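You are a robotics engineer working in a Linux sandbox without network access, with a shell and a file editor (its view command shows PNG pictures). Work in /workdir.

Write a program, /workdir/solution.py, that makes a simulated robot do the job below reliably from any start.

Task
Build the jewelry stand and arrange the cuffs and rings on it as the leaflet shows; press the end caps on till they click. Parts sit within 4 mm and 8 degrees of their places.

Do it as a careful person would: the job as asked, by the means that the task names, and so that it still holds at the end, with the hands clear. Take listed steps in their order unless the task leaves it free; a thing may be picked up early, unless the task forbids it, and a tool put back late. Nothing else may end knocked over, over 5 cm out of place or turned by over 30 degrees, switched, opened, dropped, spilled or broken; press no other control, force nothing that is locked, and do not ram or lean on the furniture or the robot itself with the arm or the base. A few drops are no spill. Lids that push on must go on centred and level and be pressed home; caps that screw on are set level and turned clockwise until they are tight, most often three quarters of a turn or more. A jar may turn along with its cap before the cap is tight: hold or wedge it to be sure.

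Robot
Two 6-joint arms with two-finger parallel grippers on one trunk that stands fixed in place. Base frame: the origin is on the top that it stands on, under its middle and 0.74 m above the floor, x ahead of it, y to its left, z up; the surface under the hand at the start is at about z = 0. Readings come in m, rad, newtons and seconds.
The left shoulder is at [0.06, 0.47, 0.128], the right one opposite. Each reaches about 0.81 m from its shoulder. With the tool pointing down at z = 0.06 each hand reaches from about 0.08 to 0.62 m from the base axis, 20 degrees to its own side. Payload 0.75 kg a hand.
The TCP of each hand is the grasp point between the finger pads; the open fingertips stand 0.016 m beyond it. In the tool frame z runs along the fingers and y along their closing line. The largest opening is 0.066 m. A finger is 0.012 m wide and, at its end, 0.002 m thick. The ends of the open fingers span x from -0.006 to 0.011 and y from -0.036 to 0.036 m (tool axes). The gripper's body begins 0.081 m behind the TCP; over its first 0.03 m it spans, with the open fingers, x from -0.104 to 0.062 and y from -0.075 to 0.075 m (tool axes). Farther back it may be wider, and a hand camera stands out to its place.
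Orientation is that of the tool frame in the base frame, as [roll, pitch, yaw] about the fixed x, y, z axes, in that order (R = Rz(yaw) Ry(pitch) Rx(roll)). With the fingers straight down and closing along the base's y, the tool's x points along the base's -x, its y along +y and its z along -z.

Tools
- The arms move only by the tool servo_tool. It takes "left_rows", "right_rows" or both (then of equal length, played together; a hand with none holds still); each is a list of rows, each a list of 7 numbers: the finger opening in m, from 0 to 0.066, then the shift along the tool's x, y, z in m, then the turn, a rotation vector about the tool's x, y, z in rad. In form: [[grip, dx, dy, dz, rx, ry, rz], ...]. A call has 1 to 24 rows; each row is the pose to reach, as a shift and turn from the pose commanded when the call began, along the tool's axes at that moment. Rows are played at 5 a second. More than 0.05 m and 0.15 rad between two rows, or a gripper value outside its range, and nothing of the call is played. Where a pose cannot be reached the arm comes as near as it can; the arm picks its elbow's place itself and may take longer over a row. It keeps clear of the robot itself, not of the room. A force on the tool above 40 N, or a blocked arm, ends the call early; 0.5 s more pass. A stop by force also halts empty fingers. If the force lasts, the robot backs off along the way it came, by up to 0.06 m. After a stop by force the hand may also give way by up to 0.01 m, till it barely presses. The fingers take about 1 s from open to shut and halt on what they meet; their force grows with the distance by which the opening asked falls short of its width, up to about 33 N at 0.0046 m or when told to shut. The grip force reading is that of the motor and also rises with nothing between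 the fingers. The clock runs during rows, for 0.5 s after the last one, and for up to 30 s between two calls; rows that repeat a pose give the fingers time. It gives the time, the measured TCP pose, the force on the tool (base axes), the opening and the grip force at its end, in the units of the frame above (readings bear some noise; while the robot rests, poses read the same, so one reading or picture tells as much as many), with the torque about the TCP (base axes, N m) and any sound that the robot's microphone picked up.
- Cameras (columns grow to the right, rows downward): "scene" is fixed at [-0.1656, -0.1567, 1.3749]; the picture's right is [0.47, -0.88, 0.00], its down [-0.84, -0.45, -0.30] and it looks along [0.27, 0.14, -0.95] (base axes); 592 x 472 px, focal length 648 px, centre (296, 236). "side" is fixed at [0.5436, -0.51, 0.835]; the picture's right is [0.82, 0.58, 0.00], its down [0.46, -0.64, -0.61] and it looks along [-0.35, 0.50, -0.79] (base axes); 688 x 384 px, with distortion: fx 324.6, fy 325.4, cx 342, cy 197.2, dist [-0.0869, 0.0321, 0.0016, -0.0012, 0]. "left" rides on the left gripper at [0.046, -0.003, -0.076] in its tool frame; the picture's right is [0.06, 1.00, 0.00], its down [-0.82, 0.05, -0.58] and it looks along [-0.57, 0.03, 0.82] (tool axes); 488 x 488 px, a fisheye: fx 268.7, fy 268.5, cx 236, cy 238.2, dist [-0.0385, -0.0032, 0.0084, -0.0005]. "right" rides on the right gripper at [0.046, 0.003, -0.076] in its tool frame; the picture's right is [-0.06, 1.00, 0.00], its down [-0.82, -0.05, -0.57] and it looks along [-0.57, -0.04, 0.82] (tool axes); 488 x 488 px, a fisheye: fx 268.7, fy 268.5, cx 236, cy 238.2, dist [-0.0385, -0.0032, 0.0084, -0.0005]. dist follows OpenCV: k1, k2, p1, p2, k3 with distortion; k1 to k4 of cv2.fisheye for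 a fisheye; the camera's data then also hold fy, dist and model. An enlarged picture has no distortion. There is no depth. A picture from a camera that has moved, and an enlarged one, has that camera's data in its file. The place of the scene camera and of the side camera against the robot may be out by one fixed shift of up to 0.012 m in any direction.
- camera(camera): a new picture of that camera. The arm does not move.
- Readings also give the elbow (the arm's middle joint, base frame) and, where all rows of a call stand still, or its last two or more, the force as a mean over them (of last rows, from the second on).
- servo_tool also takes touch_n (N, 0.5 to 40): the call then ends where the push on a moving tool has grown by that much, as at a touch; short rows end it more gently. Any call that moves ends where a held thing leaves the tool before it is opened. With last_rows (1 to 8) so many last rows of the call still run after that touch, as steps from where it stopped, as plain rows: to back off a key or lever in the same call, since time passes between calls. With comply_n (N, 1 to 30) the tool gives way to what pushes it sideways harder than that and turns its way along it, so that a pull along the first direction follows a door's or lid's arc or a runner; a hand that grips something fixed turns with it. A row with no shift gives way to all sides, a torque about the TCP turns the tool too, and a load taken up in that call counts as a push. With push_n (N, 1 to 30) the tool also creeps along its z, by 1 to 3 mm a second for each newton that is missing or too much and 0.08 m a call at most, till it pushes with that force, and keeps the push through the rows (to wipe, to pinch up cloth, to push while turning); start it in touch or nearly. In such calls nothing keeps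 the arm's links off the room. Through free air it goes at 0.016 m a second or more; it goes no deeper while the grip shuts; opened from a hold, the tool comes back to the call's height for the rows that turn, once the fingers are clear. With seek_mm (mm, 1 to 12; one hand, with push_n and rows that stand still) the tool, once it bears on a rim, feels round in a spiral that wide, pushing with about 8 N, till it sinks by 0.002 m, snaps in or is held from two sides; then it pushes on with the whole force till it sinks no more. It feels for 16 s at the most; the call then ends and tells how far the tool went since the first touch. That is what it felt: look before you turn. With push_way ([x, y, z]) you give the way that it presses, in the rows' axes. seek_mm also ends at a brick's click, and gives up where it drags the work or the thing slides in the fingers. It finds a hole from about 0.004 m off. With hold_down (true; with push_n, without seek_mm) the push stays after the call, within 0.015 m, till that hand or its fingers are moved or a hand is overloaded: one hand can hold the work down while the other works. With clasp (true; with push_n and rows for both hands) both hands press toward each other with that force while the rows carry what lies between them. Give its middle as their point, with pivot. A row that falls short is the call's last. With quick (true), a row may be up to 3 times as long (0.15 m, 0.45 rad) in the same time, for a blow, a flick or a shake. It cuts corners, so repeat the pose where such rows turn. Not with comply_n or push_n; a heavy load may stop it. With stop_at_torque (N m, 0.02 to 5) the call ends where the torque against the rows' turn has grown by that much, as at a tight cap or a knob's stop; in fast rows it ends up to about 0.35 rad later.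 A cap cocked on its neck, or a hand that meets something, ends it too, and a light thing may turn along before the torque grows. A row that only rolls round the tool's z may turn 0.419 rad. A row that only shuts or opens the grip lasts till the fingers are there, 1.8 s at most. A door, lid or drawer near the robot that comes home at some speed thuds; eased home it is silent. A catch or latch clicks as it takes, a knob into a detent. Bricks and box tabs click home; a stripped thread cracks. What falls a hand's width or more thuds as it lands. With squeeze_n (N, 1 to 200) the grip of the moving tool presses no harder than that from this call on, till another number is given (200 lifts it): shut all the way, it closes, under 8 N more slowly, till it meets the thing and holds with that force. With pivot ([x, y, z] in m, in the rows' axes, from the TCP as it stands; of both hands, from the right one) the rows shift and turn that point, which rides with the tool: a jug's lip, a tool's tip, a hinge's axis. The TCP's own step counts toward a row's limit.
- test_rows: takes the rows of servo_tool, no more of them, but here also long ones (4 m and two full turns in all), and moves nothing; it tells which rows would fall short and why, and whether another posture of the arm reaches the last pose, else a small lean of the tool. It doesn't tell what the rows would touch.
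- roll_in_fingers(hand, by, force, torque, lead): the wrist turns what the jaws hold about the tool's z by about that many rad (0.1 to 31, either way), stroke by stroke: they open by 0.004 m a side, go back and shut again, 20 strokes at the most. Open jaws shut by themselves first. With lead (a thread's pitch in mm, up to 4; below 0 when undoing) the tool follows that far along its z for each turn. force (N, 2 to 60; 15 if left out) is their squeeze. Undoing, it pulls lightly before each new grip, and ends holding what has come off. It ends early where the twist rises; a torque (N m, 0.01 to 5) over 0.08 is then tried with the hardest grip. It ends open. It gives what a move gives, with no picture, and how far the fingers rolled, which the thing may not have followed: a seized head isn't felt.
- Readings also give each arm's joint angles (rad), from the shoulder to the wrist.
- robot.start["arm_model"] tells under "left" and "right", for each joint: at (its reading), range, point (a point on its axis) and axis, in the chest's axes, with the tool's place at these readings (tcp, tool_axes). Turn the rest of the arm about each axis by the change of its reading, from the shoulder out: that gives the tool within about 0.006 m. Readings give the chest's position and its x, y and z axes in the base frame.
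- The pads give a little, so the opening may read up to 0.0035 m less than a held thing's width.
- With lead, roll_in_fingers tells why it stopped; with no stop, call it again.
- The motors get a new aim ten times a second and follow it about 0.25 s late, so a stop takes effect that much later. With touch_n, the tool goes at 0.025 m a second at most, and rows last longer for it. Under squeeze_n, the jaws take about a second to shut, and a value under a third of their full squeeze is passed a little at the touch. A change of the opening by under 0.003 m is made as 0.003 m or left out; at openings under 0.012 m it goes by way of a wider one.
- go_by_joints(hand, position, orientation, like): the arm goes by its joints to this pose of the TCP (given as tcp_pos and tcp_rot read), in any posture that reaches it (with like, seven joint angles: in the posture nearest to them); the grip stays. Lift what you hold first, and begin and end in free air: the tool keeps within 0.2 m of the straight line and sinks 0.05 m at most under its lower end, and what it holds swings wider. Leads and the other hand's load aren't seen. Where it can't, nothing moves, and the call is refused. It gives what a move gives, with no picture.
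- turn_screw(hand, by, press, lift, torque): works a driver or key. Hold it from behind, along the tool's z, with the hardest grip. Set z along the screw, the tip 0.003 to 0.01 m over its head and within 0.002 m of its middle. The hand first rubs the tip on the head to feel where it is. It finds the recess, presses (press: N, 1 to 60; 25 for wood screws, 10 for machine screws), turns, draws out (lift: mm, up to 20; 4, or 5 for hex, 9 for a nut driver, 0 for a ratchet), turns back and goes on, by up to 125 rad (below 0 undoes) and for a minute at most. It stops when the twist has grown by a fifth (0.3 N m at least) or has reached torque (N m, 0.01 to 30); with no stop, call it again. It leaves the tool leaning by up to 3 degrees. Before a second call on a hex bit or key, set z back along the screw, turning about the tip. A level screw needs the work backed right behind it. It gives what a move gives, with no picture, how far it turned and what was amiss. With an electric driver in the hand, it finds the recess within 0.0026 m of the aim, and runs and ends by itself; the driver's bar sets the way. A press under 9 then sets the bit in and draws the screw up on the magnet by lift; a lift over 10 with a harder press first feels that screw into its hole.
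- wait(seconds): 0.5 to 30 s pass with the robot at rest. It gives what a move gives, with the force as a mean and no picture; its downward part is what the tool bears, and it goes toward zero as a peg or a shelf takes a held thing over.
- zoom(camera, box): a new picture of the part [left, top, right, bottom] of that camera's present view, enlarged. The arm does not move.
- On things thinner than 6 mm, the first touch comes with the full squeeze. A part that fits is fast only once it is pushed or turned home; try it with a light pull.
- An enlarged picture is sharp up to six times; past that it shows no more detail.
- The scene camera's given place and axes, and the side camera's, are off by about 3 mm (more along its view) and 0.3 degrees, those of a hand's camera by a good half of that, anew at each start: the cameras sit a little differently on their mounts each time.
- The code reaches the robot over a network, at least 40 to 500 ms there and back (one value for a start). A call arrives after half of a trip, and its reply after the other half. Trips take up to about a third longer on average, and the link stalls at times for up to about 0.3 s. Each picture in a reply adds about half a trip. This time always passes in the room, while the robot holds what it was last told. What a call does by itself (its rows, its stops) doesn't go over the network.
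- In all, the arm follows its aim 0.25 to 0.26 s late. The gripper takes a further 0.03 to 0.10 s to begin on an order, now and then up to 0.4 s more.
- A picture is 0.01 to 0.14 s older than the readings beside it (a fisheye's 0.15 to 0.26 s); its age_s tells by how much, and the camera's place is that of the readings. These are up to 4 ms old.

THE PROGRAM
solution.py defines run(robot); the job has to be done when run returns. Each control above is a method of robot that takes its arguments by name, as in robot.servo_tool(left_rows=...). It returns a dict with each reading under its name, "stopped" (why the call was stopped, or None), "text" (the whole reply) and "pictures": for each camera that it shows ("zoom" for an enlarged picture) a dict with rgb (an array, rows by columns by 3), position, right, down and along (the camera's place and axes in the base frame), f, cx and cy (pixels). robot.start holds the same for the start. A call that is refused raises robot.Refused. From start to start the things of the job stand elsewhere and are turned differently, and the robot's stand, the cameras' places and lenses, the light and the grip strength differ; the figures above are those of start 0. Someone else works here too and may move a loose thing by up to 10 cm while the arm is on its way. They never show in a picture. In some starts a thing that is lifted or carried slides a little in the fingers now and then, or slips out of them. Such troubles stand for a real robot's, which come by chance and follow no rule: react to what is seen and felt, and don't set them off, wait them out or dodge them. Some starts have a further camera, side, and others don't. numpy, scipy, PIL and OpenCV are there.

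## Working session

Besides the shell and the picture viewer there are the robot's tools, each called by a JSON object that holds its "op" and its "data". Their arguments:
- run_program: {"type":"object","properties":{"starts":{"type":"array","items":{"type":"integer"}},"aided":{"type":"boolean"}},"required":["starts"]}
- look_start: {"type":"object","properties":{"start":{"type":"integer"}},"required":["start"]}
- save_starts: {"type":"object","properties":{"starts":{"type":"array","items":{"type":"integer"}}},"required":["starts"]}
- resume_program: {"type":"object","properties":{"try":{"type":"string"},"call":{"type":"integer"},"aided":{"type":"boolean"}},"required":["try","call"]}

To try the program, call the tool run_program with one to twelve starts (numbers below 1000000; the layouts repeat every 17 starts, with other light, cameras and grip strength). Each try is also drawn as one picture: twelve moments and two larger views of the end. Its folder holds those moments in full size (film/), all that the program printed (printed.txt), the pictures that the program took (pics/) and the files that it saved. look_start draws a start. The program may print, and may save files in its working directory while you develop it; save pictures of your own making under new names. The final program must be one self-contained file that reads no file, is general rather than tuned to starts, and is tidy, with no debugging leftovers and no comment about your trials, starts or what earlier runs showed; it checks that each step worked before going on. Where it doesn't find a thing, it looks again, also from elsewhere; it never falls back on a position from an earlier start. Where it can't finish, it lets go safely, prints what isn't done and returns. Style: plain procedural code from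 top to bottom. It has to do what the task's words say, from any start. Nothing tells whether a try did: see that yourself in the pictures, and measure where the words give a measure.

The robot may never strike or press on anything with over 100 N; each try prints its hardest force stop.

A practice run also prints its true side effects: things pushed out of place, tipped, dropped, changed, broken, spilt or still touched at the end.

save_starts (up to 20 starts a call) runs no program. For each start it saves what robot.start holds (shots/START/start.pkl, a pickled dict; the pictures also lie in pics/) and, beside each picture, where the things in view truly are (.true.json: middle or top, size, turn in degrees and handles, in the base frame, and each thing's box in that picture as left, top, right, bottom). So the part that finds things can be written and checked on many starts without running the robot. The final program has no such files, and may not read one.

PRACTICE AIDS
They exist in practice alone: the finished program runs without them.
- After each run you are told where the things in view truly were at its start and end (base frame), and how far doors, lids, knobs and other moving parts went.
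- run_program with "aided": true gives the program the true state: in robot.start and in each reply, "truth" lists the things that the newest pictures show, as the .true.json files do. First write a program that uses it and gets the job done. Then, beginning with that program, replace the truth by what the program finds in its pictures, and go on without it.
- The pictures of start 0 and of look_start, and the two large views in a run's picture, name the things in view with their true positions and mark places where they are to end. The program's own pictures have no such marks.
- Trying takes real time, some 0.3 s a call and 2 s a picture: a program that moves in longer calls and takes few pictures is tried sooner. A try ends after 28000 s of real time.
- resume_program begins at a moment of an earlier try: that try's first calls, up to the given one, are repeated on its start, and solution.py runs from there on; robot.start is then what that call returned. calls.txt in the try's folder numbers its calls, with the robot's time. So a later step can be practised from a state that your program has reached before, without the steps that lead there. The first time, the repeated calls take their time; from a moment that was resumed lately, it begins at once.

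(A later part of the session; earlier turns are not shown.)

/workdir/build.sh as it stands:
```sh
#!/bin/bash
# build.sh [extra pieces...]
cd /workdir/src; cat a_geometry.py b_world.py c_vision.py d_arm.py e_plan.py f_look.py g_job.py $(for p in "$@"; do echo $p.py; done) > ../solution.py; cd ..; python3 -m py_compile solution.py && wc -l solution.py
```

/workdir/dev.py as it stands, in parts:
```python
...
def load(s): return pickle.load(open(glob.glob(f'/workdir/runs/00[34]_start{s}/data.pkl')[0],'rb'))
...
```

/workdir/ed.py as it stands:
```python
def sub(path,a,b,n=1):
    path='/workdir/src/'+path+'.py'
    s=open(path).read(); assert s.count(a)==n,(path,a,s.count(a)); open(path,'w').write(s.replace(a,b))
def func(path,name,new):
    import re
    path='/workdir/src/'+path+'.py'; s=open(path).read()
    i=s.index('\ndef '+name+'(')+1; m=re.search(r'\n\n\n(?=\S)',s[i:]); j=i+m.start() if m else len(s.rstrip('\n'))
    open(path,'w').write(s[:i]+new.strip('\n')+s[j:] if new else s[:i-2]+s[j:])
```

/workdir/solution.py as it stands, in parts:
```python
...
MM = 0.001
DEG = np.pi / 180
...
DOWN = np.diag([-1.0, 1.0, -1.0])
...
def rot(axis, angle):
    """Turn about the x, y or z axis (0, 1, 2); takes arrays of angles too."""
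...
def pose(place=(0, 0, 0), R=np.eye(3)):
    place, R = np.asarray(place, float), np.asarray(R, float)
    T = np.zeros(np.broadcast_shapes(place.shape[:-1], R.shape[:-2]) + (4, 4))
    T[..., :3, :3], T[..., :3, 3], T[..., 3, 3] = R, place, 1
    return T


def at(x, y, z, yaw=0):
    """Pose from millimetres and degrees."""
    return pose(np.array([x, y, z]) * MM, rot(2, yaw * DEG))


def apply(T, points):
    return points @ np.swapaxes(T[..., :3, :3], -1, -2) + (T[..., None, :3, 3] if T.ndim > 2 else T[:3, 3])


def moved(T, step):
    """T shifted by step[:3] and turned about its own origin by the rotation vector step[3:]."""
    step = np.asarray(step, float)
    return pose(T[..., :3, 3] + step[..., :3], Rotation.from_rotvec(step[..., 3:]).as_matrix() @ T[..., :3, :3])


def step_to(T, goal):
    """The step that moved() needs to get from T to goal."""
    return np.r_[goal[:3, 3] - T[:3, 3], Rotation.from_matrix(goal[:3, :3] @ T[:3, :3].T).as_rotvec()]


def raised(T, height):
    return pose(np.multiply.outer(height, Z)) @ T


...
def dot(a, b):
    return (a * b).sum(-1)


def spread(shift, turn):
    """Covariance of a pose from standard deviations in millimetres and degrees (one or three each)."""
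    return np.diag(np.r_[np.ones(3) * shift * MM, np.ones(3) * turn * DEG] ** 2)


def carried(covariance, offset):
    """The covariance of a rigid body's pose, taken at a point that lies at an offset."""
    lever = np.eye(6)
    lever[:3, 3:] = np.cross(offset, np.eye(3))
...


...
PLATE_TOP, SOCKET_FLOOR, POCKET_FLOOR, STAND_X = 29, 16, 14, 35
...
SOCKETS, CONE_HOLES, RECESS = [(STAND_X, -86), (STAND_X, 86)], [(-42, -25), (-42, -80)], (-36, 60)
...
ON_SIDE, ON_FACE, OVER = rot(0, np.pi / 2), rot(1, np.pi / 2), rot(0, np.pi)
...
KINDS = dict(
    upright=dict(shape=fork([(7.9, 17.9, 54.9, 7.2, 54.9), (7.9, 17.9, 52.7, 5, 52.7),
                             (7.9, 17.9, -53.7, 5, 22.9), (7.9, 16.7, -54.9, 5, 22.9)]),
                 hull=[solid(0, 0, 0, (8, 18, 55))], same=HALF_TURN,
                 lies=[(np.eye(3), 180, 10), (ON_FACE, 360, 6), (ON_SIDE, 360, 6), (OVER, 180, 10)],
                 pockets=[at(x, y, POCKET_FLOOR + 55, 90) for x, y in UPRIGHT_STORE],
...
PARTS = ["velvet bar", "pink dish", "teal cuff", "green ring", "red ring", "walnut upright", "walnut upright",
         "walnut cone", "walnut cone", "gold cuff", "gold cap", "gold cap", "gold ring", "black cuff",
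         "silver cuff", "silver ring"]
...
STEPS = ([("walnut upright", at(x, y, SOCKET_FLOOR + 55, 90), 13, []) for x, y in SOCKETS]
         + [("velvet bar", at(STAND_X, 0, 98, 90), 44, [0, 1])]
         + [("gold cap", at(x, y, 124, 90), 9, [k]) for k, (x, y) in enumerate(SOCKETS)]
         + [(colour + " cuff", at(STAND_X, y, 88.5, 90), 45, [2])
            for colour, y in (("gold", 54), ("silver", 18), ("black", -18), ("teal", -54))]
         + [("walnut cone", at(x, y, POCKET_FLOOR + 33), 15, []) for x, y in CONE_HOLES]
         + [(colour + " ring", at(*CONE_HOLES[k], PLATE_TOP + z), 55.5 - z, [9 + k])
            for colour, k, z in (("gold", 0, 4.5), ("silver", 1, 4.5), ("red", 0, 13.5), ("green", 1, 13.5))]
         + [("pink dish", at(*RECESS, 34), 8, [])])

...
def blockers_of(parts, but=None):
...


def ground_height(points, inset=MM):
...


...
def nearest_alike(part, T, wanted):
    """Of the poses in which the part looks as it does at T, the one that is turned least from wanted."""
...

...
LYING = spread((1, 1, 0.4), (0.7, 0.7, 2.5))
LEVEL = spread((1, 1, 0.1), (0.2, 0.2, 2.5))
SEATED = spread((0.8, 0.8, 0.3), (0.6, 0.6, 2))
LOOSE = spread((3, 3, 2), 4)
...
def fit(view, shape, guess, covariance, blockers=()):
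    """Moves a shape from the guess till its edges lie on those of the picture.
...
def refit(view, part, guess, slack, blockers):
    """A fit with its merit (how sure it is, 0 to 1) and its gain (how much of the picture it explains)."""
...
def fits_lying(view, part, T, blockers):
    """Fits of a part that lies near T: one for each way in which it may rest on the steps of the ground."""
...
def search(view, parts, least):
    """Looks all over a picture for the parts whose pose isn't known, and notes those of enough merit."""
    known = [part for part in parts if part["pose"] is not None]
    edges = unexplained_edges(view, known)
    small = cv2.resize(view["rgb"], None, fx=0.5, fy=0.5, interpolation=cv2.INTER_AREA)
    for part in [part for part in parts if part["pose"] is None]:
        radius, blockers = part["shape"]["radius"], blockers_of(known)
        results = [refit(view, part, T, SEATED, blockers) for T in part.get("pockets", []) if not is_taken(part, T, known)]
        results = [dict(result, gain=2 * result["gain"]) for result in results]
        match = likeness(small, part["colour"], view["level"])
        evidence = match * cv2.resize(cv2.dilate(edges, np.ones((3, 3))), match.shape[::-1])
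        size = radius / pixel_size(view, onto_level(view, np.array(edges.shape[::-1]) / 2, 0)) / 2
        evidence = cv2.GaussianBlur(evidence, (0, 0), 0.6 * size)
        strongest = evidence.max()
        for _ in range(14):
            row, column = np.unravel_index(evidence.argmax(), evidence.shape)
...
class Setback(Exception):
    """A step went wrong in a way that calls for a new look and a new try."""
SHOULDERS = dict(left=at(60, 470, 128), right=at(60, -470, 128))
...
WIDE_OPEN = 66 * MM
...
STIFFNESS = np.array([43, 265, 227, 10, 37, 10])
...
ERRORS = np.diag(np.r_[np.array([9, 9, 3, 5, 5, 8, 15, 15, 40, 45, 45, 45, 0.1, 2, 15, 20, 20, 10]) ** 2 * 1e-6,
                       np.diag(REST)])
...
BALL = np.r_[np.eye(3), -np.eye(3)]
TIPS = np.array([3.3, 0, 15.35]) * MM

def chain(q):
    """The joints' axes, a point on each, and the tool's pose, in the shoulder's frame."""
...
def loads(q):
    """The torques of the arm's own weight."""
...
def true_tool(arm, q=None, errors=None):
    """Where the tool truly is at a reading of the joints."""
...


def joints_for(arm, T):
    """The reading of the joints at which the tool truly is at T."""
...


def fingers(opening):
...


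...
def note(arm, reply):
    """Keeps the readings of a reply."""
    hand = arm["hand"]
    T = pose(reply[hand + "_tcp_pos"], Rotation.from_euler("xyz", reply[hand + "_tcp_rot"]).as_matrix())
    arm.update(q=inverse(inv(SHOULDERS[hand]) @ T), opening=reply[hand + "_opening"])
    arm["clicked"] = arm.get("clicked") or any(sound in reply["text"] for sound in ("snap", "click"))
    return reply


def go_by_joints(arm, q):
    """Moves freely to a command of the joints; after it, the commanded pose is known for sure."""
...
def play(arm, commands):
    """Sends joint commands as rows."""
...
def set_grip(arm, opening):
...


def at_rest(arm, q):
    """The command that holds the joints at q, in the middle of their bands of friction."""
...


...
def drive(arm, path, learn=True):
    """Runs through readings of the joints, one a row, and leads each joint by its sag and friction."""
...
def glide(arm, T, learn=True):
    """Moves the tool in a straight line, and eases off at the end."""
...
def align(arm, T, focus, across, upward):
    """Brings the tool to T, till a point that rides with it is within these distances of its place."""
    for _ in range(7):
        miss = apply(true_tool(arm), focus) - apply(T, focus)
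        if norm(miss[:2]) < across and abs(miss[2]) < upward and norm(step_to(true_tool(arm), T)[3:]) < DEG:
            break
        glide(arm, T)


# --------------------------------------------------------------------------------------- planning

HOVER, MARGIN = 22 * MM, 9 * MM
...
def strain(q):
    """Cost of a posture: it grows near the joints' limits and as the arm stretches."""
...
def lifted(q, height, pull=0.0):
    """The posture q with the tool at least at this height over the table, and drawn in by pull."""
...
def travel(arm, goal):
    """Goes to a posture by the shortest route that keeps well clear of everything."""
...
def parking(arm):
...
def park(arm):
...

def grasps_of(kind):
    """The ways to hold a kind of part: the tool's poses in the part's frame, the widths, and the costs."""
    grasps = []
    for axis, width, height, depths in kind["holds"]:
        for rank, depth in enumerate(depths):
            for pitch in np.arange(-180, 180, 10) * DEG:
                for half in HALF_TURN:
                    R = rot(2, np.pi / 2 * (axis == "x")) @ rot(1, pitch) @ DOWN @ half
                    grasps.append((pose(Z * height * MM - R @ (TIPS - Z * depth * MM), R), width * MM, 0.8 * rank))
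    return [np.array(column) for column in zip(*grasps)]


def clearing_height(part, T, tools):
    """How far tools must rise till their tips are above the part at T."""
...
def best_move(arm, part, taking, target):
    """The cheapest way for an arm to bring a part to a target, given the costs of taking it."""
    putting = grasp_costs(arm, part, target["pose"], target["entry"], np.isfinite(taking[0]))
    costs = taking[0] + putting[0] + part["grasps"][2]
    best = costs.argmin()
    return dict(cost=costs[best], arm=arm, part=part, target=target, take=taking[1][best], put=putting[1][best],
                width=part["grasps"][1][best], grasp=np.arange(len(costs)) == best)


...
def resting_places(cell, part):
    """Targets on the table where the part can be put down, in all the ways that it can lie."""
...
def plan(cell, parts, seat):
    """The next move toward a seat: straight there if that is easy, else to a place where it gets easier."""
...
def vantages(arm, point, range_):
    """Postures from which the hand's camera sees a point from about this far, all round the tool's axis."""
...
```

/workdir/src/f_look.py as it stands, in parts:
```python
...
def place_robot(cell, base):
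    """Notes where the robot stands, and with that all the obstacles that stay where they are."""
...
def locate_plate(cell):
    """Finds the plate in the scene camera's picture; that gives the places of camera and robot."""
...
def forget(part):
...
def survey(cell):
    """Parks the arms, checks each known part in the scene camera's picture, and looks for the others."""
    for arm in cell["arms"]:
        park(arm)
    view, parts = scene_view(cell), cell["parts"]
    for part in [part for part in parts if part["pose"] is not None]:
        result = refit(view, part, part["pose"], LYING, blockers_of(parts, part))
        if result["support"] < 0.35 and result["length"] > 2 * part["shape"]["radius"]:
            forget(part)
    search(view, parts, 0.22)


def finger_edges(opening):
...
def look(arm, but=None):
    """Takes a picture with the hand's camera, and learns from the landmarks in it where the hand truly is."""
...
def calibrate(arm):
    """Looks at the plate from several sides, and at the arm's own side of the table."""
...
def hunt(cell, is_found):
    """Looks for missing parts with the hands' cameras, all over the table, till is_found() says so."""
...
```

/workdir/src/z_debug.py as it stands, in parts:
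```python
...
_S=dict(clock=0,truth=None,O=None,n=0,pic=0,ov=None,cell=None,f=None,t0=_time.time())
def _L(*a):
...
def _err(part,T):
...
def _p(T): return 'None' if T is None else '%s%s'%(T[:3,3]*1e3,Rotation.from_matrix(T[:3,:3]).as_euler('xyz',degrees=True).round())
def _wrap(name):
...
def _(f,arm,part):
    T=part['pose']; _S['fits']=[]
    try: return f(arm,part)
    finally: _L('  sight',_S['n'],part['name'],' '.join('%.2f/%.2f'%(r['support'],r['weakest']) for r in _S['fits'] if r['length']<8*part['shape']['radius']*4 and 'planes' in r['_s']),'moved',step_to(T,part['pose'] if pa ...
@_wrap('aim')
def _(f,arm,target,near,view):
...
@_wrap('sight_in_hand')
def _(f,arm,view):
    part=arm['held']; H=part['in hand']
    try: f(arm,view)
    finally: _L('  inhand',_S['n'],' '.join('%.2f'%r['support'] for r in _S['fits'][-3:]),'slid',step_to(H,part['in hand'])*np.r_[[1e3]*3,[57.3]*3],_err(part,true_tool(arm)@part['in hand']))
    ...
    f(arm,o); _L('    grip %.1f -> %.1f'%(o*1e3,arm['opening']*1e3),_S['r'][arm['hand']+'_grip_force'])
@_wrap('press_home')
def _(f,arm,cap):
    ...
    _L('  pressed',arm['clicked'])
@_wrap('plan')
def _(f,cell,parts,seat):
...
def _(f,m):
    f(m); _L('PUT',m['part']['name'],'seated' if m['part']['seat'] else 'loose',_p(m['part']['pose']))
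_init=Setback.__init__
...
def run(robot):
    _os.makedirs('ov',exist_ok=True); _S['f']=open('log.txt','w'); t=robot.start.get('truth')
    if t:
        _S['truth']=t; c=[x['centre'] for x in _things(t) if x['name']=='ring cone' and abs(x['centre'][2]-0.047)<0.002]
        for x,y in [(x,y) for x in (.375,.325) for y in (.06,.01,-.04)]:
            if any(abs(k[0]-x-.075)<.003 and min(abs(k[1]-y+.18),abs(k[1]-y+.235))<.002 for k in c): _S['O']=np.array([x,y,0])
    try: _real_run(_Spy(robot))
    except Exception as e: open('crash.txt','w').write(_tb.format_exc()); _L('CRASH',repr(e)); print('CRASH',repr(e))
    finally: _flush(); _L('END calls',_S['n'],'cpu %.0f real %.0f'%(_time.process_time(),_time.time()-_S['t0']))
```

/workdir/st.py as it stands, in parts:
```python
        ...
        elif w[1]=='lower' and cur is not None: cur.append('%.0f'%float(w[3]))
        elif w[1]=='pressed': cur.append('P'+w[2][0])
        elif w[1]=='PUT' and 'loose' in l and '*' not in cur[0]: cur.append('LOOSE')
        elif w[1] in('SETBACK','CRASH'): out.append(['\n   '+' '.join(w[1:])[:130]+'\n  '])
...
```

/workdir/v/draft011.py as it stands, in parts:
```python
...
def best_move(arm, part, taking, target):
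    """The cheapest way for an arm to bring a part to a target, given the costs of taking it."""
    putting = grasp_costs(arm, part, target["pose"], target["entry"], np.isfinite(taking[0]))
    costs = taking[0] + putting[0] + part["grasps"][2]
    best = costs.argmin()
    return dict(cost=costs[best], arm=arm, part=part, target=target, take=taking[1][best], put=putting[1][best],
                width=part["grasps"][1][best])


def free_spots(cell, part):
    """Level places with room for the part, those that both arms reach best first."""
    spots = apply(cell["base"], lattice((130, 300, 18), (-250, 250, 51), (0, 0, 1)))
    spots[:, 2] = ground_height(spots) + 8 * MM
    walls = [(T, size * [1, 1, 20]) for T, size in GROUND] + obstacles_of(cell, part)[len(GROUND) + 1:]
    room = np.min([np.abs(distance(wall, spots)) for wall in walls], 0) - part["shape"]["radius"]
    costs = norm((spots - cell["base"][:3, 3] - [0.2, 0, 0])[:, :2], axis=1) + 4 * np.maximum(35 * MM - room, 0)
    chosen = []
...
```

```bash
cd /workdir && cp -r src src_015 && cat > e3.py <<'E'
from ed import *
sub('b_world','at(x, y, POCKET_FLOOR + 33), 15, []) for x, y in CONE_HOLES','at(x, y, SOCKET_FLOOR + 33), 13, []) for x, y in CONE_HOLES')
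sub('b_world','55.5 - z, [9 + k]','57.5 - z, [9 + k]')
sub('b_world','at(*RECESS, 34), 8, []','at(*RECESS, SOCKET_FLOOR + 13), 13, []')
sub('d_arm','''opening=reply[hand + "_opening"])
''','''opening=reply[hand + "_opening"],
               force=norm(reply[hand + "_contact_force"]))
''')
sub('d_arm','''        glide(arm, T)
''','''        glide(arm, T)
        if arm["force"] > 13 and norm(step_to(true_tool(arm), T)[:3]) > 3 * MM:
            raise Setback(f"the {arm['hand']} hand has met something")
''')
sub('d_arm','TIPS = np.array([3.3, 0, 15.35]) * MM','TIPS, TIP_CORNER = np.array([(3.3, 0, 15.35), (7.4, 0, 15.35)]) * MM')
sub('e_plan',''',
                width=part["grasps"][1][best], grasp=np.arange(len(costs)) == best)''',''',
                width=part["grasps"][1][best])


def move_as_held(arm, targets):
    """The cheapest way to bring the held part to one of some targets, as it now sits in the fingers."""
    part = arm["held"]
    held = dict(part, grasps=(inv(part["in hand"])[None], np.array([arm["opening"]]), np.zeros(1)))
    moves = [best_move(arm, held, (np.zeros(1), np.zeros((1, 4, 4))), target) for target in targets]
    return dict(min(moves, key=lambda move: move["cost"]), part=part)''')
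sub('e_plan','''def grasps_of(kind):''','''def make_way(arm):
    for other in arm["cell"]["arms"]:
        if other is not arm:
            park(other)


def grasps_of(kind):''')
sub('c_vision','''for T in part.get("pockets", []) if not''','''for T in part["pockets"] if not''')
sub('f_look','''    for part in [part for part in parts if part["pose"] is not None]:
''','''    for part in [part for part in parts if part["pose"] is not None and not part["seat"]]:
''')
sub('f_look','''    search(view, parts, 0.22)
''','''    search(view, parts, 0.22)
    cell["surveyed"] = True
''')
sub('f_look','checks each known part in','checks each loose part in')
E
python3 e3.py && cat > src/g_job.py <<'E'


# ---------------------------------------------------------------------------------------- the job

# How far a held part may be from where it is expected: squared up by the pads, after a slide, or askew.
IN_HAND = spread((0.7, 0.05, 0.7), (0.05, 1, 0.05)), spread((6, 0.05, 6), (0.05, 12, 0.05)), spread((3, 1, 3), 6)
TRIES = 8


def measure(view, part, slack, blockers):
    """The best fit of a part near its noted pose; a fit that strays from it has to be clearly better."""
    results = [refit(view, part, part["pose"], slack, blockers)]
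    points = apply(part["pose"], part["shape"]["points"] * 1.2)
    if np.ptp(ground_height(points)) > 0 and not part["seat"]:
        results += fits_lying(view, part, part["pose"], blockers)
    results.append(refit(view, part, part["pose"], LOOSE, blockers))
    scores = [result["support"] for result in results] - np.r_[0, np.full(len(results) - 2, 0.03), 0.15]
    best = results[scores.argmax()]
    return dict(best, found=best["support"] > 0.45 and best["weakest"] > 0.2)


def sight(arm, part):
    """Measures a part that lies under the hand; forgets it if it isn't there."""
    view, blockers = look(arm, part), blockers_of(arm["cell"]["parts"], part)
    result = measure(view, part, LEVEL, blockers)
    if not result["found"]:
        part["ruled out"].append(part["pose"][:3, 3])
        forget(part)
        raise Setback(f"the {part['name']} isn't where it was")
    part["pose"] = result["pose"]
    if part["kind"] in ("upright", "cap", "cone", "dish") and not part["seat"]:
        gains = [refit(view, part, part["pose"] @ pose(R=R), LYING, blockers)["gain"] for R in (np.eye(3), OVER)]
        if gains[1] > 1.15 * gains[0] > 0:
            part["pose"] = part["pose"] @ pose(R=OVER)
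            raise Setback(f"the {part['name']} lies the other way round")
    return view


def follow(view, part, blockers):
    """Renews the pose of a part that is in its seat, if the view shows it well."""
    result = refit(view, part, part["pose"], SEATED, blockers)
    if result["weakest"] > 0.4 and result["length"] > 2 * part["shape"]["radius"]:
        part["pose"] = result["pose"]


def take(move):
    """Comes down on a part, grips it and lifts it."""
    arm, part = move["arm"], move["part"]
    grasp = inv(part["pose"]) @ move["take"]
    height = clearing_height(part, part["pose"], move["take"])
    arm["grip"] = min(move["width"] + MARGIN, WIDE_OPEN)
    travel(arm, joints_for(arm, raised(move["take"], height + HOVER)))
    for tolerance in (1.2 * MM, 0.8 * MM):
        sight(arm, part)
        align(arm, raised(part["pose"] @ grasp, height), TIPS, tolerance, 2 * MM)
    glide(arm, raised(part["pose"] @ grasp, 3 * MM))
    align(arm, part["pose"] @ grasp, TIPS, 0.9 * MM, 0.6 * MM)
    offset = step_to(np.eye(4), inv(true_tool(arm)) @ part["pose"] @ grasp)
    part["in hand"] = moved(np.eye(4), offset * [1, 0, 1, 0, 1, 0]) @ inv(grasp)
    set_grip(arm, 0)
    forget(part)
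    if not -5 * MM < arm["opening"] - move["width"] < 3 * MM:
        raise Setback(f"the fingers missed the {part['name']}")
    arm["held"] = part
    glide(arm, raised(true_tool(arm), height + HOVER), learn=False)


def sight_in_hand(arm, view, target):
    """Measures how the part sits in the fingers, and checks that it can go into its seat like that."""
    part, turn = arm["held"], np.kron(np.eye(2), view["tool"][:3, :3])
    results = [fit(view, part["shape"], view["tool"] @ part["in hand"],
                   turn @ carried(slack, part["in hand"][:3, 3] - TIPS) @ turn.T, blockers_of(arm["cell"]["parts"]))
               for slack in IN_HAND]
    best = np.argmax([result["support"] for result in results] - np.array([0, 0.05, 0.15]))
    if results[best]["support"] > 0.4:
        part["in hand"] = inv(view["tool"]) @ results[best]["pose"]
    elif target["seat"]:
        raise Setback(f"the {part['name']} isn't seen in the hand")
    if best and target["seat"] and not np.isfinite(move_as_held(arm, [target])["cost"]):
        raise Setback(f"the {part['name']} has slid too far in the fingers")


def aim(arm, target, near, view):
    """Measures what the held part goes onto; gives the tool's pose that puts the one on the other."""
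    part, parts, goal = arm["held"], arm["cell"]["parts"], target["pose"].copy()
    for seat in target["parents"]:
        parent = seat["part"]
        follow(view, parent, [*blockers_of(parts, parent), (part["shape"], view["tool"] @ part["in hand"])])
        shift = nearest_alike(parent, parent["pose"], seat["pose"]) @ inv(seat["pose"])
        point = np.r_[seat["pose"][:2, 3], goal[2, 3]]
        shares = np.array([1, 0.4 if part["kind"] == "cuff" else 1]) / len(target["parents"])
        goal[:2, 3] += shares * (apply(shift, point) - point)[:2]
        if part["kind"] == "cap":
            goal[:3, :3] = rot(2, np.arctan2(shift[1, 0], shift[0, 0])) @ goal[:3, :3]
    return nearest_alike(part, goal, near @ part["in hand"]) @ inv(part["in hand"])


def lower(arm, T, entry):
    """Lowers the tool onto T in small steps till it is held up; gives its height over T."""
    wanted = height = true_tool(arm)[2, 3] - T[2, 3]
    while wanted > -3 * MM:
        step = 2.5 * MM if wanted > entry - 5 * MM else np.clip(wanted - MM, 2.5 * MM, 12 * MM)
        wanted, before = wanted - step, height
        glide(arm, raised(T, wanted), learn=wanted > entry + MM)
        height = true_tool(arm)[2, 3] - T[2, 3]
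        if height > wanted + 3.5 * MM and before - height < 0.5 * step:
            break
    return height


def set_in(arm, target, T):
    """Lowers the held part into its place; where it lands on a rim, lifts it and tries a little aside."""
    part, entry = arm["held"], target["entry"]
    foot = np.r_[target["pose"][:2, 3], apply(target["pose"], part["shape"]["points"])[:, 2].min()]
    for attempt in range(14):
        if attempt % 3 == 0:
            view = look(arm)
            sight_in_hand(arm, view, target)
            T = aim(arm, target, T, view)
            align(arm, raised(T, entry + 5 * MM), apply(inv(T), foot), 1.2 * MM, 1.5 * MM)
            T = aim(arm, target, T, look(arm))
        aside = pose(rot(2, 2.4 * attempt) @ Y * 0.7 * MM * np.sqrt(max(attempt - 1, 0)))
        align(arm, raised(aside @ T, entry + 3.5 * MM), apply(inv(T), foot), 0.6 * MM, 1.5 * MM)
        height = lower(arm, aside @ T, entry)
        if height < max(0.45 * entry if entry < 20 * MM else 0, 4 * MM) or arm["clicked"] or attempt and not entry:
            break
        glide(arm, raised(T, entry + 6 * MM + HOVER * (attempt % 3 == 2)), learn=False)
    else:
        raise Setback(f"the {part['name']} doesn't go in")
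    if part["kind"] == "cuff" and target["seat"]:
        glide(arm, raised(T, height + 2 * MM), learn=False)
        T = aim(arm, target, T, look(arm))
        align(arm, raised(T, height + 2 * MM), part["in hand"][:3, 3], 0.7 * MM, 1.2 * MM)


def let_go(arm):
    """Opens the fingers a little and lifts them clear of the part."""
    part, tool = arm["held"], true_tool(arm)
    part.update({"pose": tool @ part["in hand"], "ruled out": []})
    arm["held"] = None
    set_grip(arm, arm["opening"] + MARGIN + MM)
    glide(arm, raised(tool, clearing_height(part, part["pose"], tool) + HOVER / 2), learn=False)


def sits_in(part, seat, across):
    """Whether a part is at the height of a seat, is turned like it, and is no farther aside than this."""
    miss = step_to(nearest_alike(part, part["pose"], seat["pose"]), seat["pose"])
    return (norm(miss[:2]) < across and abs(miss[2]) < 4.5 * MM
            and norm(miss[3:]) < max(7 * DEG, 3 * MM / part["shape"]["radius"]))


def put(move):
    """Carries the held part to its target, sets it in, lets go and checks how it sits."""
    arm, part, target = move["arm"], move["part"], move["target"]
    travel(arm, joints_for(arm, raised(move["put"], target["entry"] + 4 * MM + HOVER)))
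    arm["clicked"] = False
    set_in(arm, target, move["put"])
    if target["seat"]:
        part["seat"], target["part"] = target, part
        target["clicked"] = arm["clicked"] and part["kind"] == "cap"
    let_go(arm)
    if target["seat"] and target["clicked"]:
        return
    part["pose"][2, 3] = target["pose"][2, 3]
    view = sight(arm, part)
    if not sits_in(part, target, 6 * MM):
        part["seat"] = None
    for other in arm["cell"]["parts"]:
        if other["seat"] and other is not part:
            follow(view, other, blockers_of(arm["cell"]["parts"], other))


def push_till_click(arm):
    """Pushes straight down with the fingertips, harder and harder, and then eases off."""
    start, correction = arm["q"], np.zeros(6)
    axes, points, tool = chain(start + arm["errors"][6:12])
    give = dot(axes, np.cross(apply(tool, TIP_CORNER) - points, -Z)) / STIFFNESS
    arm["clicked"] = False
    for push in np.arange(4, 44, 2.5):
        play(arm, [at_rest(arm, start) + give * push + correction] * 2)
        correction = correction + 0.7 * (start - arm["q"]) * [1, 0.3, 0.3, 1, 1, 1]
        if arm["clicked"] or arm["force"] > 32:
            break
    play(arm, np.linspace(arm["command"], at_rest(arm, arm["q"]) + 3 * give, 5)[1:])


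def press_home(cell, seat):
    """Presses a cap home with the shut fingertips on its middle, and leaves its upright standing straight."""
    cap, top, tilts, options = seat["part"], Z * 7 * MM, np.arange(10, 50, 5) * DEG, []
    for arm in cell["arms"]:
        R = rot(2, np.arctan2(*(cap["pose"] - arm["shoulder"])[1::-1, 3])) @ rot(1, -tilts) @ DOWN
        T = pose(apply(cap["pose"], top) - R @ TIP_CORNER, R)
        costs = strain(joints_for(arm, raised(T, HOVER))) + (tilts / (30 * DEG)) ** 2
        options.append((costs.min(), arm, T[costs.argmin()]))
    _, arm, T = min(options, key=lambda option: option[0])
    make_way(arm)
    arm["grip"] = 0.0
    travel(arm, joints_for(arm, raised(T, HOVER)))
    for height, tolerance in ((8 * MM, 1.2 * MM), (4 * MM, 0.7 * MM)):
        follow(look(arm, cap), cap, blockers_of(cell["parts"], cap))
        T[:3, 3] += apply(cap["pose"], top) - apply(T, TIP_CORNER)
        align(arm, raised(T, height), TIP_CORNER, tolerance, 1.5 * MM)
    lower(arm, T, 0)
    if not seat["clicked"]:
        try:
            push_till_click(arm)
        finally:
            seat["clicked"] = arm["clicked"]
    T[:2, 3] += seat["pose"][:2, 3] - apply(cap["pose"], top)[:2]
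    T[2, 3] = true_tool(arm)[2, 3] - 2.5 * MM
    goal = T.copy()
    for _ in range(5):
        glide(arm, goal, learn=False)
        miss = (apply(T, TIP_CORNER) - apply(true_tool(arm), TIP_CORNER))[:2]
        if norm(miss) < 0.8 * MM:
            break
        goal[:2, 3] += 0.6 * miss
    cap["pose"][:2, 3] = seat["pose"][:2, 3] - miss
    glide(arm, raised(T, 5 * MM), learn=False)
    arm["grip"] = 40 * MM
    glide(arm, raised(T, HOVER), learn=False)
    result = measure(look(arm, cap), cap, SEATED, blockers_of(cell["parts"], cap))
    if result["found"]:
        cap["pose"] = result["pose"]
    if not seat["clicked"] and not (result["found"] and sits_in(cap, seat, 6 * MM)):
        cap["seat"] = None


def is_filled(seat):
    return seat["part"] is not None and seat["part"]["seat"] is seat


def is_done(seat):
    """Cuffs and caps have room to stray, and are measured; the other parts are held by their seats."""
    if not is_filled(seat):
        return False
    kind = seat["part"]["kind"]
    return kind not in ("cap", "cuff") or sits_in(seat["part"], seat, 2.6 * MM) and (kind == "cuff" or seat["clicked"])


def loose_parts(cell, name):
    return [part for part in cell["parts"] if part["name"] == name and part["pose"] is not None and not part["seat"]]


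def find(cell, name):
    """The loose parts of a name; looks for them, from more and more places, if none is known."""
    if not cell["surveyed"] or not loose_parts(cell, name):
        survey(cell)
    if not loose_parts(cell, name):
        hunt(cell, lambda: loose_parts(cell, name))
    if not loose_parts(cell, name):
        for part in cell["parts"]:
            part["ruled out"] = []
        raise Setback(f"no {name} is in sight")
    return loose_parts(cell, name)


def work_on(cell, seat):
    """Makes one move toward getting a step of the leaflet done."""
    if is_filled(seat) and seat["part"]["kind"] == "cap":
        return press_home(cell, seat)
    parts = [seat["part"]] if is_filled(seat) else find(cell, seat["name"])
    for part in parts:
        if not part["seat"] and sits_in(part, seat, 3 * MM):
            part["seat"], seat["part"] = seat, part
            return
    move = plan(cell, parts, seat)
    make_way(move["arm"])
    take(move)
    put(move)


def inspect(cell):
    """Looks at the stand from both sides and renews the poses of its parts; forgets those that are gone."""
    parts, views = cell["parts"], []
    for arm in cell["arms"]:
        make_way(arm)
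        for point in np.array([(STAND_X, 40, 90), (-40, 50, 40)]) * [1, np.sign(SHOULDERS[arm["hand"]][1, 3]), 1] * MM:
            postures = vantages(arm, point, 0.16)
            if len(postures):
                arm["grip"] = WIDE_OPEN
                travel(arm, postures[strain(postures).argmin()])
                views.append(look(arm))
        park(arm)
    for seat in [seat for seat in cell["seats"][::-1] if is_filled(seat)]:
        part = seat["part"]
        results = [measure(view, part, SEATED, blockers_of(parts, part)) for view in views if view["located"]]
        found = [result for result in results if result["found"]]
        fixed = seat["clicked"] or any(is_filled(other) and other["part"]["pose"][2, 3] > part["pose"][2, 3]
                                       and (any(parent is seat for parent in other["parents"])
                                            or norm((other["pose"] - seat["pose"])[:2, 3]) < MM)
                                       for other in cell["seats"])
        if found:
            part["pose"] = max(found, key=lambda result: result["gain"])["pose"]
            if not fixed and not sits_in(part, seat, 6 * MM):
                part["seat"] = None
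        elif not fixed and any(result["length"] > 2 * part["shape"]["radius"] for result in results):
            forget(part)


def recover(arm):
    """Gets a hand clear of the work, and sets down what it holds on a free spot."""
    note(arm, arm["robot"].wait(seconds=1.5))
    if not arm["held"] or arm["opening"] < 5 * MM:
        arm["held"] = None
        set_grip(arm, max(arm["grip"], arm["opening"] + MARGIN, 20 * MM))
    if true_tool(arm)[2, 3] < 0.18:
        drive(arm, np.linspace(arm["q"], lifted(arm["q"], true_tool(arm)[2, 3] + 0.06), 8)[1:], learn=False)
    if arm["held"]:
        move = move_as_held(arm, resting_places(arm["cell"], arm["held"]))
        if not np.isfinite(move["cost"]):
            raise Setback(f"no place to put the {arm['held']['name']} down")
        put(move)


def let_down(arm):
    """The last resort for a held part: lowers it straight down till it is held up, and lets go."""
    part, tool = arm["held"], true_tool(arm)
    lower(arm, raised(tool, -apply(tool @ part["in hand"], part["shape"]["points"])[:, 2].min()), 0)
    let_go(arm)
    forget(part)


def succeeds(cell, action, *arguments):
    try:
        action(*arguments)
    except (Setback, cell["robot"].Refused) as setback:
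        print("Setback:", setback)
        cell["surveyed"] = False
        return False
    return True


def attempt(cell, action, *arguments):
    """Does a piece of work and tells whether it went through; if not, gets the hands empty and clear."""
    if succeeds(cell, action, *arguments):
        return True
    for arm in cell["arms"]:
        if not any(succeeds(cell, recover, arm) for _ in range(3)) and arm["held"]:
            succeeds(cell, let_down, arm)
    return False


def set_up(robot):
    """The record of the cell: arms, parts and seats."""
    cell = dict(robot=robot, arms=[], parts=[], seats=[], surveyed=False)
    for hand in SHOULDERS:
        arm = {"robot": robot, "cell": cell, "hand": hand, "grip": WIDE_OPEN, "held": None, "sag": np.zeros(6),
               "band": np.ones(6), "errors": np.zeros(24), "doubt": ERRORS, "last look": np.zeros(6), "adrift": True}
        note(arm, robot.start)
        arm["command"] = arm["q"]
        cell["arms"].append(arm)
    place_robot(cell, at(-350, 0, 0))
    for name, T, entry, parents in STEPS:
        cell["seats"].append(dict(name=name, pose=T, entry=entry * MM, seat=True, part=None, clicked=False, tries=0,
                                  parents=[cell["seats"][k] for k in parents]))
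    grasps = {name: grasps_of(kind) for name, kind in KINDS.items()}
    for name in PARTS:
        colour, kind = name.split()
        pockets = KINDS[kind].get("pockets", []) + [seat["pose"] for seat in cell["seats"] if seat["name"] == name]
        cell["parts"].append({**KINDS[kind], "name": name, "kind": kind, "colour": colour, "grasps": grasps[kind],
                              "pockets": pockets, "pose": None, "seat": None, "ruled out": []})
    return cell


def get_bearings(cell):
    """Finds the plate and the parts, and learns where the hands truly are."""
    for arm in cell["arms"]:
        go_by_joints(arm, at_rest(arm, parking(arm)))
    locate_plate(cell)
    survey(cell)
    for arm in cell["arms"]:
        calibrate(arm)
    hunt(cell, lambda: all(part["pose"] is not None for part in cell["parts"]))


def build(cell):
    """Goes through the leaflet's steps in their order, then inspects the stand and mends what is amiss."""
    for _ in range(3):
        for seat in cell["seats"]:
            while not is_done(seat) and seat["tries"] < TRIES:
                seat["tries"] += 1
                attempt(cell, work_on, cell, seat)
            if not is_filled(seat):
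                return
        if attempt(cell, inspect, cell) and all(is_done(seat) for seat in cell["seats"]):
            return


def run(robot):
    cell = set_up(robot)
    if any(attempt(cell, get_bearings, cell) for _ in range(3)):
        build(cell)
    for arm in cell["arms"]:
        attempt(cell, park, arm)
    undone = [seat["name"] for seat in cell["seats"] if not is_done(seat)]
    print("Not done: " + ", ".join(undone) if undone else "Done: both caps clicked, and all parts are in their places.")
E
cat > e3.py <<'E'
from ed import *
s=open('src/z_debug.py').read()
i=s.index("@_wrap('press_home')"); j=s.index("@_wrap('plan')")
s=s[:i]+'''@_wrap('push_till_click')
def _(f,arm):
    g=globals()['play']; T=true_tool(arm); Q=[]
    def p(arm,c):
        g(arm,c); Q.append('%.0f:%s'%(arm['force'],(apply(true_tool(arm),TIP_CORNER)-apply(T,TIP_CORNER))*1e3))
    globals()['play']=p
    try: f(arm)
    finally: globals()['play']=g
    _L('  pressed',arm['clicked'],arm['hand'],'%.0f'%np.degrees(np.arccos(-T[2,2])),apply(T,TIP_CORNER)*1e3,*Q[::3],*Q[-2:])
@_wrap('press_home')
def _(f,cell,seat):
    _L('PRESS',_S['n']); f(cell,seat); _L('  after press',_p(seat['part']['pose']),_err(seat['part'],seat['part']['pose']))
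@_wrap('measure')
def _(f,view,part,slack,blockers):
    r=f(view,part,slack,blockers); _S.setdefault('m',[]).append((part,r)); return r
@_wrap('inspect')
def _(f,cell):
    _S['m']=[]; _dump(cell); f(cell)
    for s in cell['seats']:
        p=s['part']; _L('  inspect',s['name'],is_done(s),' '.join('%.2f/%.2f/%.0f'%(r['support'],r['weakest'],r['length']/p['shape']['radius']) for q,r in _S['m'] if q is p),*([step_to(s['pose'],p['pose'])[:3]*1e3,_err(p,p['pose'])] if p['pose'] is not None else []))
def _ix(l,x): return None if x is None else [i for i,y in enumerate(l) if y is x][0]
def _dump(cell):
    _pickle.dump(dict(base=cell['base'],scene=cell['scene'],surveyed=cell['surveyed'],O=_S['O'],n=_S['n'],arms=[{k:v for k,v in a.items() if k not in('robot','cell','held')} for a in cell['arms']],
        parts=[(p['pose'],_ix(cell['seats'],p['seat']),p['ruled out']) for p in cell['parts']],seats=[(_ix(cell['parts'],s['part']),s['clicked'],s['tries']) for s in cell['seats']]),open('ov/state%04d.pkl'%_S['n'],'wb'))
def _load(cell,d):
    place_robot(cell,d['base']); cell.update(scene=d['scene'],surveyed=d['surveyed']); _S['O']=d['O']; _S['n']=d['n']
    for a,b in zip(cell['arms'],d['arms']): a.update(b)
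    for p,(T,s,r) in zip(cell['parts'],d['parts']): p.update({'pose':T,'seat':None if s is None else cell['seats'][s],'ruled out':r})
    for s,(p,c,t) in zip(cell['seats'],d['seats']): s.update(part=None if p is None else cell['parts'][p],clicked=c,tries=max(t-1,0))
@_wrap('work_on')
def _(f,cell,seat):
    _dump(cell)
    if _STOP and _ix(cell['seats'],seat)>=_STOP: raise _Stop()
    f(cell,seat)
@_wrap('get_bearings')
def _(f,cell):
    if _STATE: _load(cell,_pickle.loads(__import__('base64').b64decode(_STATE)))
    else: f(cell)
class _Stop(Exception): pass
_STOP=0; _STATE=None
'''+s[j:]
s=s.replace('''def _(f,arm,view):
    part=arm['held']; H=part['in hand']
    try: f(arm,view)''','''def _(f,arm,view,target):
    part=arm['held']; H=part['in hand']
    try: f(arm,view,target)''')
s=s.replace("    except Exception as e: open(","    except _Stop: pass\n    except Exception as e: open(")
s=s.replace("""    f(m); _L('PUT',m['part']['name'],'seated' if m['part']['seat'] else 'loose',_p(m['part']['pose']))""","""    f(m); _L('PUT',m['part']['name'],'seated' if m['part']['seat'] else 'loose' if m['target']['seat'] else 'aside',_p(m['part']['pose']))""")
open('src/z_debug.py','w').write(s)
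s=open('st.py').read()
s=s.replace("        elif w[1]=='PUT' and 'loose' in l and '*' not in cur[0]:","        elif w[1]=='PRESS': cur=['press@'+w[2]+':']; out.append(cur)\n        elif w[1]=='inspect' and 'False' in l: out.append(['\\n   '+' '.join(w[1:])+'\\n  '])\n        elif w[1]=='PUT' and 'loose' in l:")
s=s.replace("cur.append('P'+w[2][0])","cur.append('P'+w[2][0]+re.findall(r'(\\d+):\\[',l)[-2])")
open('st.py','w').write(s)
E
python3 e3.py; cat > res.sh <<'E'
#!/bin/bash
# res.sh run call [stop-seat] : build solution.py to go on from a dumped state
./build.sh z_debug; echo "_STATE='$(base64 -w0 runs/$1/ov/state$(printf %04d $2).pkl)'; _STOP=${3:-0}" >> solution.py
E
chmod +x res.sh; grep -n "def cover_hand" -A8 src/f_look.py | head -3; ./build.sh z_debug; python3 -m pyflakes solution.py 2>/dev/null | grep -v "redefinition of unused '_'" | head; python3 -c "
import pickle; d=pickle.load(open('shots/0/start.pkl','rb')); print(list(d.keys())); print(d['text'][-200:])"
```

```text
101:def cover_hand(view, tool, opening):
102-    """Leaves out what the fingers and the gripper's body hide from the hand's camera."""
103-    for near, far in zip(FINGER_SLICES[:-1], FINGER_SLICES[1:]):
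1833 solution.py
['stopped', 'text', 'clock', 'left_tcp_pos', 'left_tcp_rot', 'left_contact_force', 'left_wrist_torque', 'left_opening', 'left_grip_force', 'left_joint angles', 'left_elbow', 'right_tcp_pos', 'right_tcp_rot', 'right_contact_force', 'right_wrist_torque', 'right_opening', 'right_grip_force', 'right_joint angles', 'right_elbow', 'chest position', 'chest axes', 'pictures', 'arm_model']
angles: [0.894, 0.215, 0.0, 1.302, 0.002, 1.648, 0.887]
right_elbow: [0.1359, -0.3751, 0.408]
chest position: [-0.0001, -0.0001, 0.1281]
chest axes: [[1.0, 0.0, 0.0], [0.0, 1.0, 0.0], [0.0, 0.0, 1.0]]
```

```bash
cd /workdir && cat > e3.py <<'E'
from ed import *
sub('g_job','''    set_in(arm, target, move["put"])
''','''    try:
        set_in(arm, target, move["put"])
    except Setback:
        if not arm["clicked"]:
            raise
''')
sub('z_debug','''    T=part['pose']; _S['fits']=[]
''','''    T=part['pose']; _S['fits']=[]; _S['g']=[]
''')
sub('z_debug',''',_p(part['pose']),_err(part,part['pose']))
@_wrap('aim')''',''',_p(part['pose']),_err(part,part['pose']),'flip %.2f'%(_S['g'][-1]/_S['g'][-2]) if len(_S['g'])>3 and part['kind'] in('upright','cap','cone','dish') and not part['seat'] else '')
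@_wrap('refit')
def _(f,*a):
    r=f(*a); _S['g']=_S.get('g',[])[-20:]+[r['gain']+1e-9]; return r
@_wrap('aim')''')
E
python3 e3.py; ./build.sh z_debug
```

```text
1840 solution.py
```

{"op": "run_program", "data": {"starts": [1021,1023,1029], "aided": true}}

```text
start 1021: the program ran to its end; ended at 1347 s after 865 calls; force stops 0; side effects: none; picture: runs/020_start1021/film.png
truly, at the start (base frame, m): walnut upright middle [0.349, 0.213, 0.064], turned -122.0 degrees; walnut upright middle [0.28, 0.272, 0.027], turned 10.0 degrees; velvet bar middle [0.346, 0.354, 0.025], turned 159.0 degrees; gold cuff middle [0.318, -0.344, 0.033], turned 30.0 degrees; silver cuff middle [0.177, -0.214, 0.033], turned 162.0 degrees; black cuff middle [0.135, -0.065, 0.028], turned -109.0 degrees; teal cuff middle [0.134, -0.003, 0.028], turned 106.0 degrees; ring cone middle [0.4, -0.17, 0.047], turned -90.0 degrees; ring cone middle [0.4, -0.225, 0.047], turned -90.0 degrees; gold ring middle [0.02, -0.205, 0.005], turned -98.0 degrees; red ring middle [0.248, -0.162, 0.014], turned 28.0 degrees; silver ring middle [0.082, 0.099, 0.005], turned 54.0 degrees; green ring middle [0.17, -0.368, 0.014], turned -62.0 degrees; pink earring dish middle [0.103, -0.154, 0.013], turned 128.0 degrees; brass end cap middle [0.146, 0.262, 0.016], turned 21.0 degrees; brass end cap middle [0.174, 0.333, 0.016], turned 68.0 degrees
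truly, at the end (base frame, m): walnut upright middle [0.36, -0.076, 0.071], turned -90.0 degrees; walnut upright middle [0.36, 0.097, 0.071], turned -90.0 degrees; velvet bar middle [0.36, 0.01, 0.098], turned -90.0 degrees; gold cuff middle [0.359, 0.065, 0.093], turned -90.0 degrees; silver cuff middle [0.359, 0.03, 0.093], turned 90.0 degrees; black cuff middle [0.361, -0.009, 0.093], turned -90.0 degrees; teal cuff middle [0.36, -0.044, 0.093], turned 90.0 degrees; ring cone middle [0.284, -0.068, 0.049], turned -103.0 degrees; ring cone middle [0.283, -0.014, 0.049], turned -134.0 degrees; gold ring middle [0.284, -0.013, 0.034], turned 157.0 degrees; red ring middle [0.283, -0.013, 0.043], turned -92.0 degrees; silver ring middle [0.284, -0.068, 0.034], turned 9.0 degrees; green ring middle [0.284, -0.067, 0.043], turned 103.0 degrees; pink earring dish middle [0.289, 0.07, 0.029], turned -64.0 degrees; brass end cap middle [0.36, -0.076, 0.123], turned -89.0 degrees; brass end cap middle [0.36, 0.097, 0.123], turned 91.0 degrees
Done: both caps clicked, and all parts are in their places.

start 1023: the program ran to its end; ended at 1317 s after 893 calls; force stops 0; side effects: none; picture: runs/020_start1023/film.png
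truly, at the start (base frame, m): walnut upright middle [0.442, 0.389, 0.064], turned -38.0 degrees; walnut upright middle [0.112, 0.279, 0.008], turned 19.0 degrees; velvet bar middle [0.36, 0.305, 0.025], turned -90.0 degrees; gold cuff middle [0.221, -0.003, 0.033], turned -130.0 degrees; silver cuff middle [0.415, -0.216, 0.033], turned -2.0 degrees; black cuff middle [0.277, -0.117, 0.033], turned -26.0 degrees; teal cuff middle [0.29, -0.263, 0.033], turned -90.0 degrees; ring cone middle [0.45, -0.12, 0.047], turned -90.0 degrees; ring cone middle [0.45, -0.175, 0.047], turned -90.0 degrees; gold ring middle [0.287, -0.344, 0.005], turned 177.0 degrees; red ring middle [0.292, -0.191, 0.014], turned 134.0 degrees; silver ring middle [0.188, -0.138, 0.014], turned 138.0 degrees; green ring middle [0.211, -0.296, 0.014], turned -177.0 degrees; pink earring dish middle [0.174, 0.17, 0.019], turned 153.0 degrees; brass end cap middle [0.209, 0.067, 0.016], turned 47.0 degrees; brass end cap middle [0.235, 0.323, 0.016], turned 81.0 degrees
truly, at the end (base frame, m): walnut upright middle [0.411, -0.026, 0.071], turned -90.0 degrees; walnut upright middle [0.411, 0.146, 0.071], turned 90.0 degrees; velvet bar middle [0.411, 0.059, 0.098], turned 90.0 degrees; gold cuff middle [0.41, 0.114, 0.093], turned -90.0 degrees; silver cuff middle [0.41, 0.078, 0.093], turned -90.0 degrees; black cuff middle [0.409, 0.042, 0.093], turned 90.0 degrees; teal cuff middle [0.41, 0.006, 0.093], turned 90.0 degrees; ring cone middle [0.333, -0.019, 0.049], turned -106.0 degrees; ring cone middle [0.334, 0.037, 0.049], turned -131.0 degrees; gold ring middle [0.333, 0.036, 0.034], turned -78.0 degrees; red ring middle [0.335, 0.038, 0.043], turned -30.0 degrees; silver ring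 middle [0.333, -0.018, 0.034], turned -175.0 degrees; green ring middle [0.334, -0.019, 0.043], turned -132.0 degrees; pink earring dish middle [0.34, 0.12, 0.029], turned -56.0 degrees; brass end cap middle [0.411, -0.026, 0.123], turned -90.0 degrees; brass end cap middle [0.411, 0.146, 0.123], turned 90.0 degrees
Setback: the walnut upright isn't where it was
Done: both caps clicked, and all parts are in their places.

start 1029: the program ran to its end; ended at 1037 s after 609 calls; force stops 0; side effects: none; picture: runs/020_start1029/film.png
truly, at the start (base frame, m): walnut upright middle [0.399, 0.326, 0.064], turned 176.0 degrees; walnut upright middle [0.454, 0.39, 0.064], turned 113.0 degrees; velvet bar middle [0.36, 0.305, 0.025], turned -90.0 degrees; gold cuff middle [0.23, -0.127, 0.033], turned -169.0 degrees; silver cuff middle [0.159, 0.025, 0.008], turned -53.0 degrees; black cuff middle [0.329, -0.306, 0.033], turned -164.0 degrees; teal cuff middle [0.469, -0.293, 0.033], turned 63.0 degrees; ring cone middle [0.45, -0.12, 0.047], turned -90.0 degrees; ring cone middle [0.45, -0.175, 0.047], turned -90.0 degrees; gold ring middle [0.22, 0.045, 0.014], turned 111.0 degrees; red ring middle [0.226, -0.319, 0.014], turned -104.0 degrees; silver ring middle [0.086, 0.007, 0.005], turned 105.0 degrees; green ring middle [0.465, -0.082, 0.014], turned 118.0 degrees; pink earring dish middle [0.2, 0.161, 0.022], turned 127.0 degrees; brass end cap middle [0.305, 0.239, 0.016], turned -54.0 degrees; brass end cap middle [0.226, 0.367, 0.016], turned 112.0 degrees
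truly, at the end (base frame, m): walnut upright middle [0.41, 0.146, 0.071], turned 90.0 degrees; walnut upright middle [0.41, -0.026, 0.071], turned 90.0 degrees; velvet bar middle [0.41, 0.058, 0.098], turned 90.0 degrees; gold cuff middle [0.412, 0.114, 0.093], turned 90.0 degrees; silver cuff middle [0.159, 0.025, 0.008], turned -53.0 degrees; black cuff middle [0.329, -0.306, 0.033], turned -164.0 degrees; teal cuff middle [0.469, -0.293, 0.033], turned 63.0 degrees; ring cone middle [0.45, -0.12, 0.047], turned -90.0 degrees; ring cone middle [0.45, -0.175, 0.047], turned -90.0 degrees; gold ring middle [0.22, 0.045, 0.014], turned 111.0 degrees; red ring middle [0.226, -0.319, 0.014], turned -104.0 degrees; silver ring middle [0.086, 0.007, 0.005], turned 105.0 degrees; green ring middle [0.465, -0.082, 0.014], turned 118.0 degrees; pink earring dish middle [0.2, 0.161, 0.022], turned 127.0 degrees; brass end cap middle [0.41, 0.146, 0.123], turned -90.0 degrees; brass end cap middle [0.41, -0.026, 0.123], turned -90.0 degrees
Setback: the silver cuff isn't where it was
Setback: the silver cuff isn't where it was
Setback: the silver cuff isn't where it was
Setback: no way to take the silver cuff
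Setback: no way to take the silver cuff
Setback: the silver cuff isn't where it was
Setback: no way to take the silver cuff
Setback: no way to take the silver cuff
Not done: silver cuff, black cuff, teal cuff, walnut cone, walnut cone, gold ring, silver ring, red ring, green ring, pink dish
```

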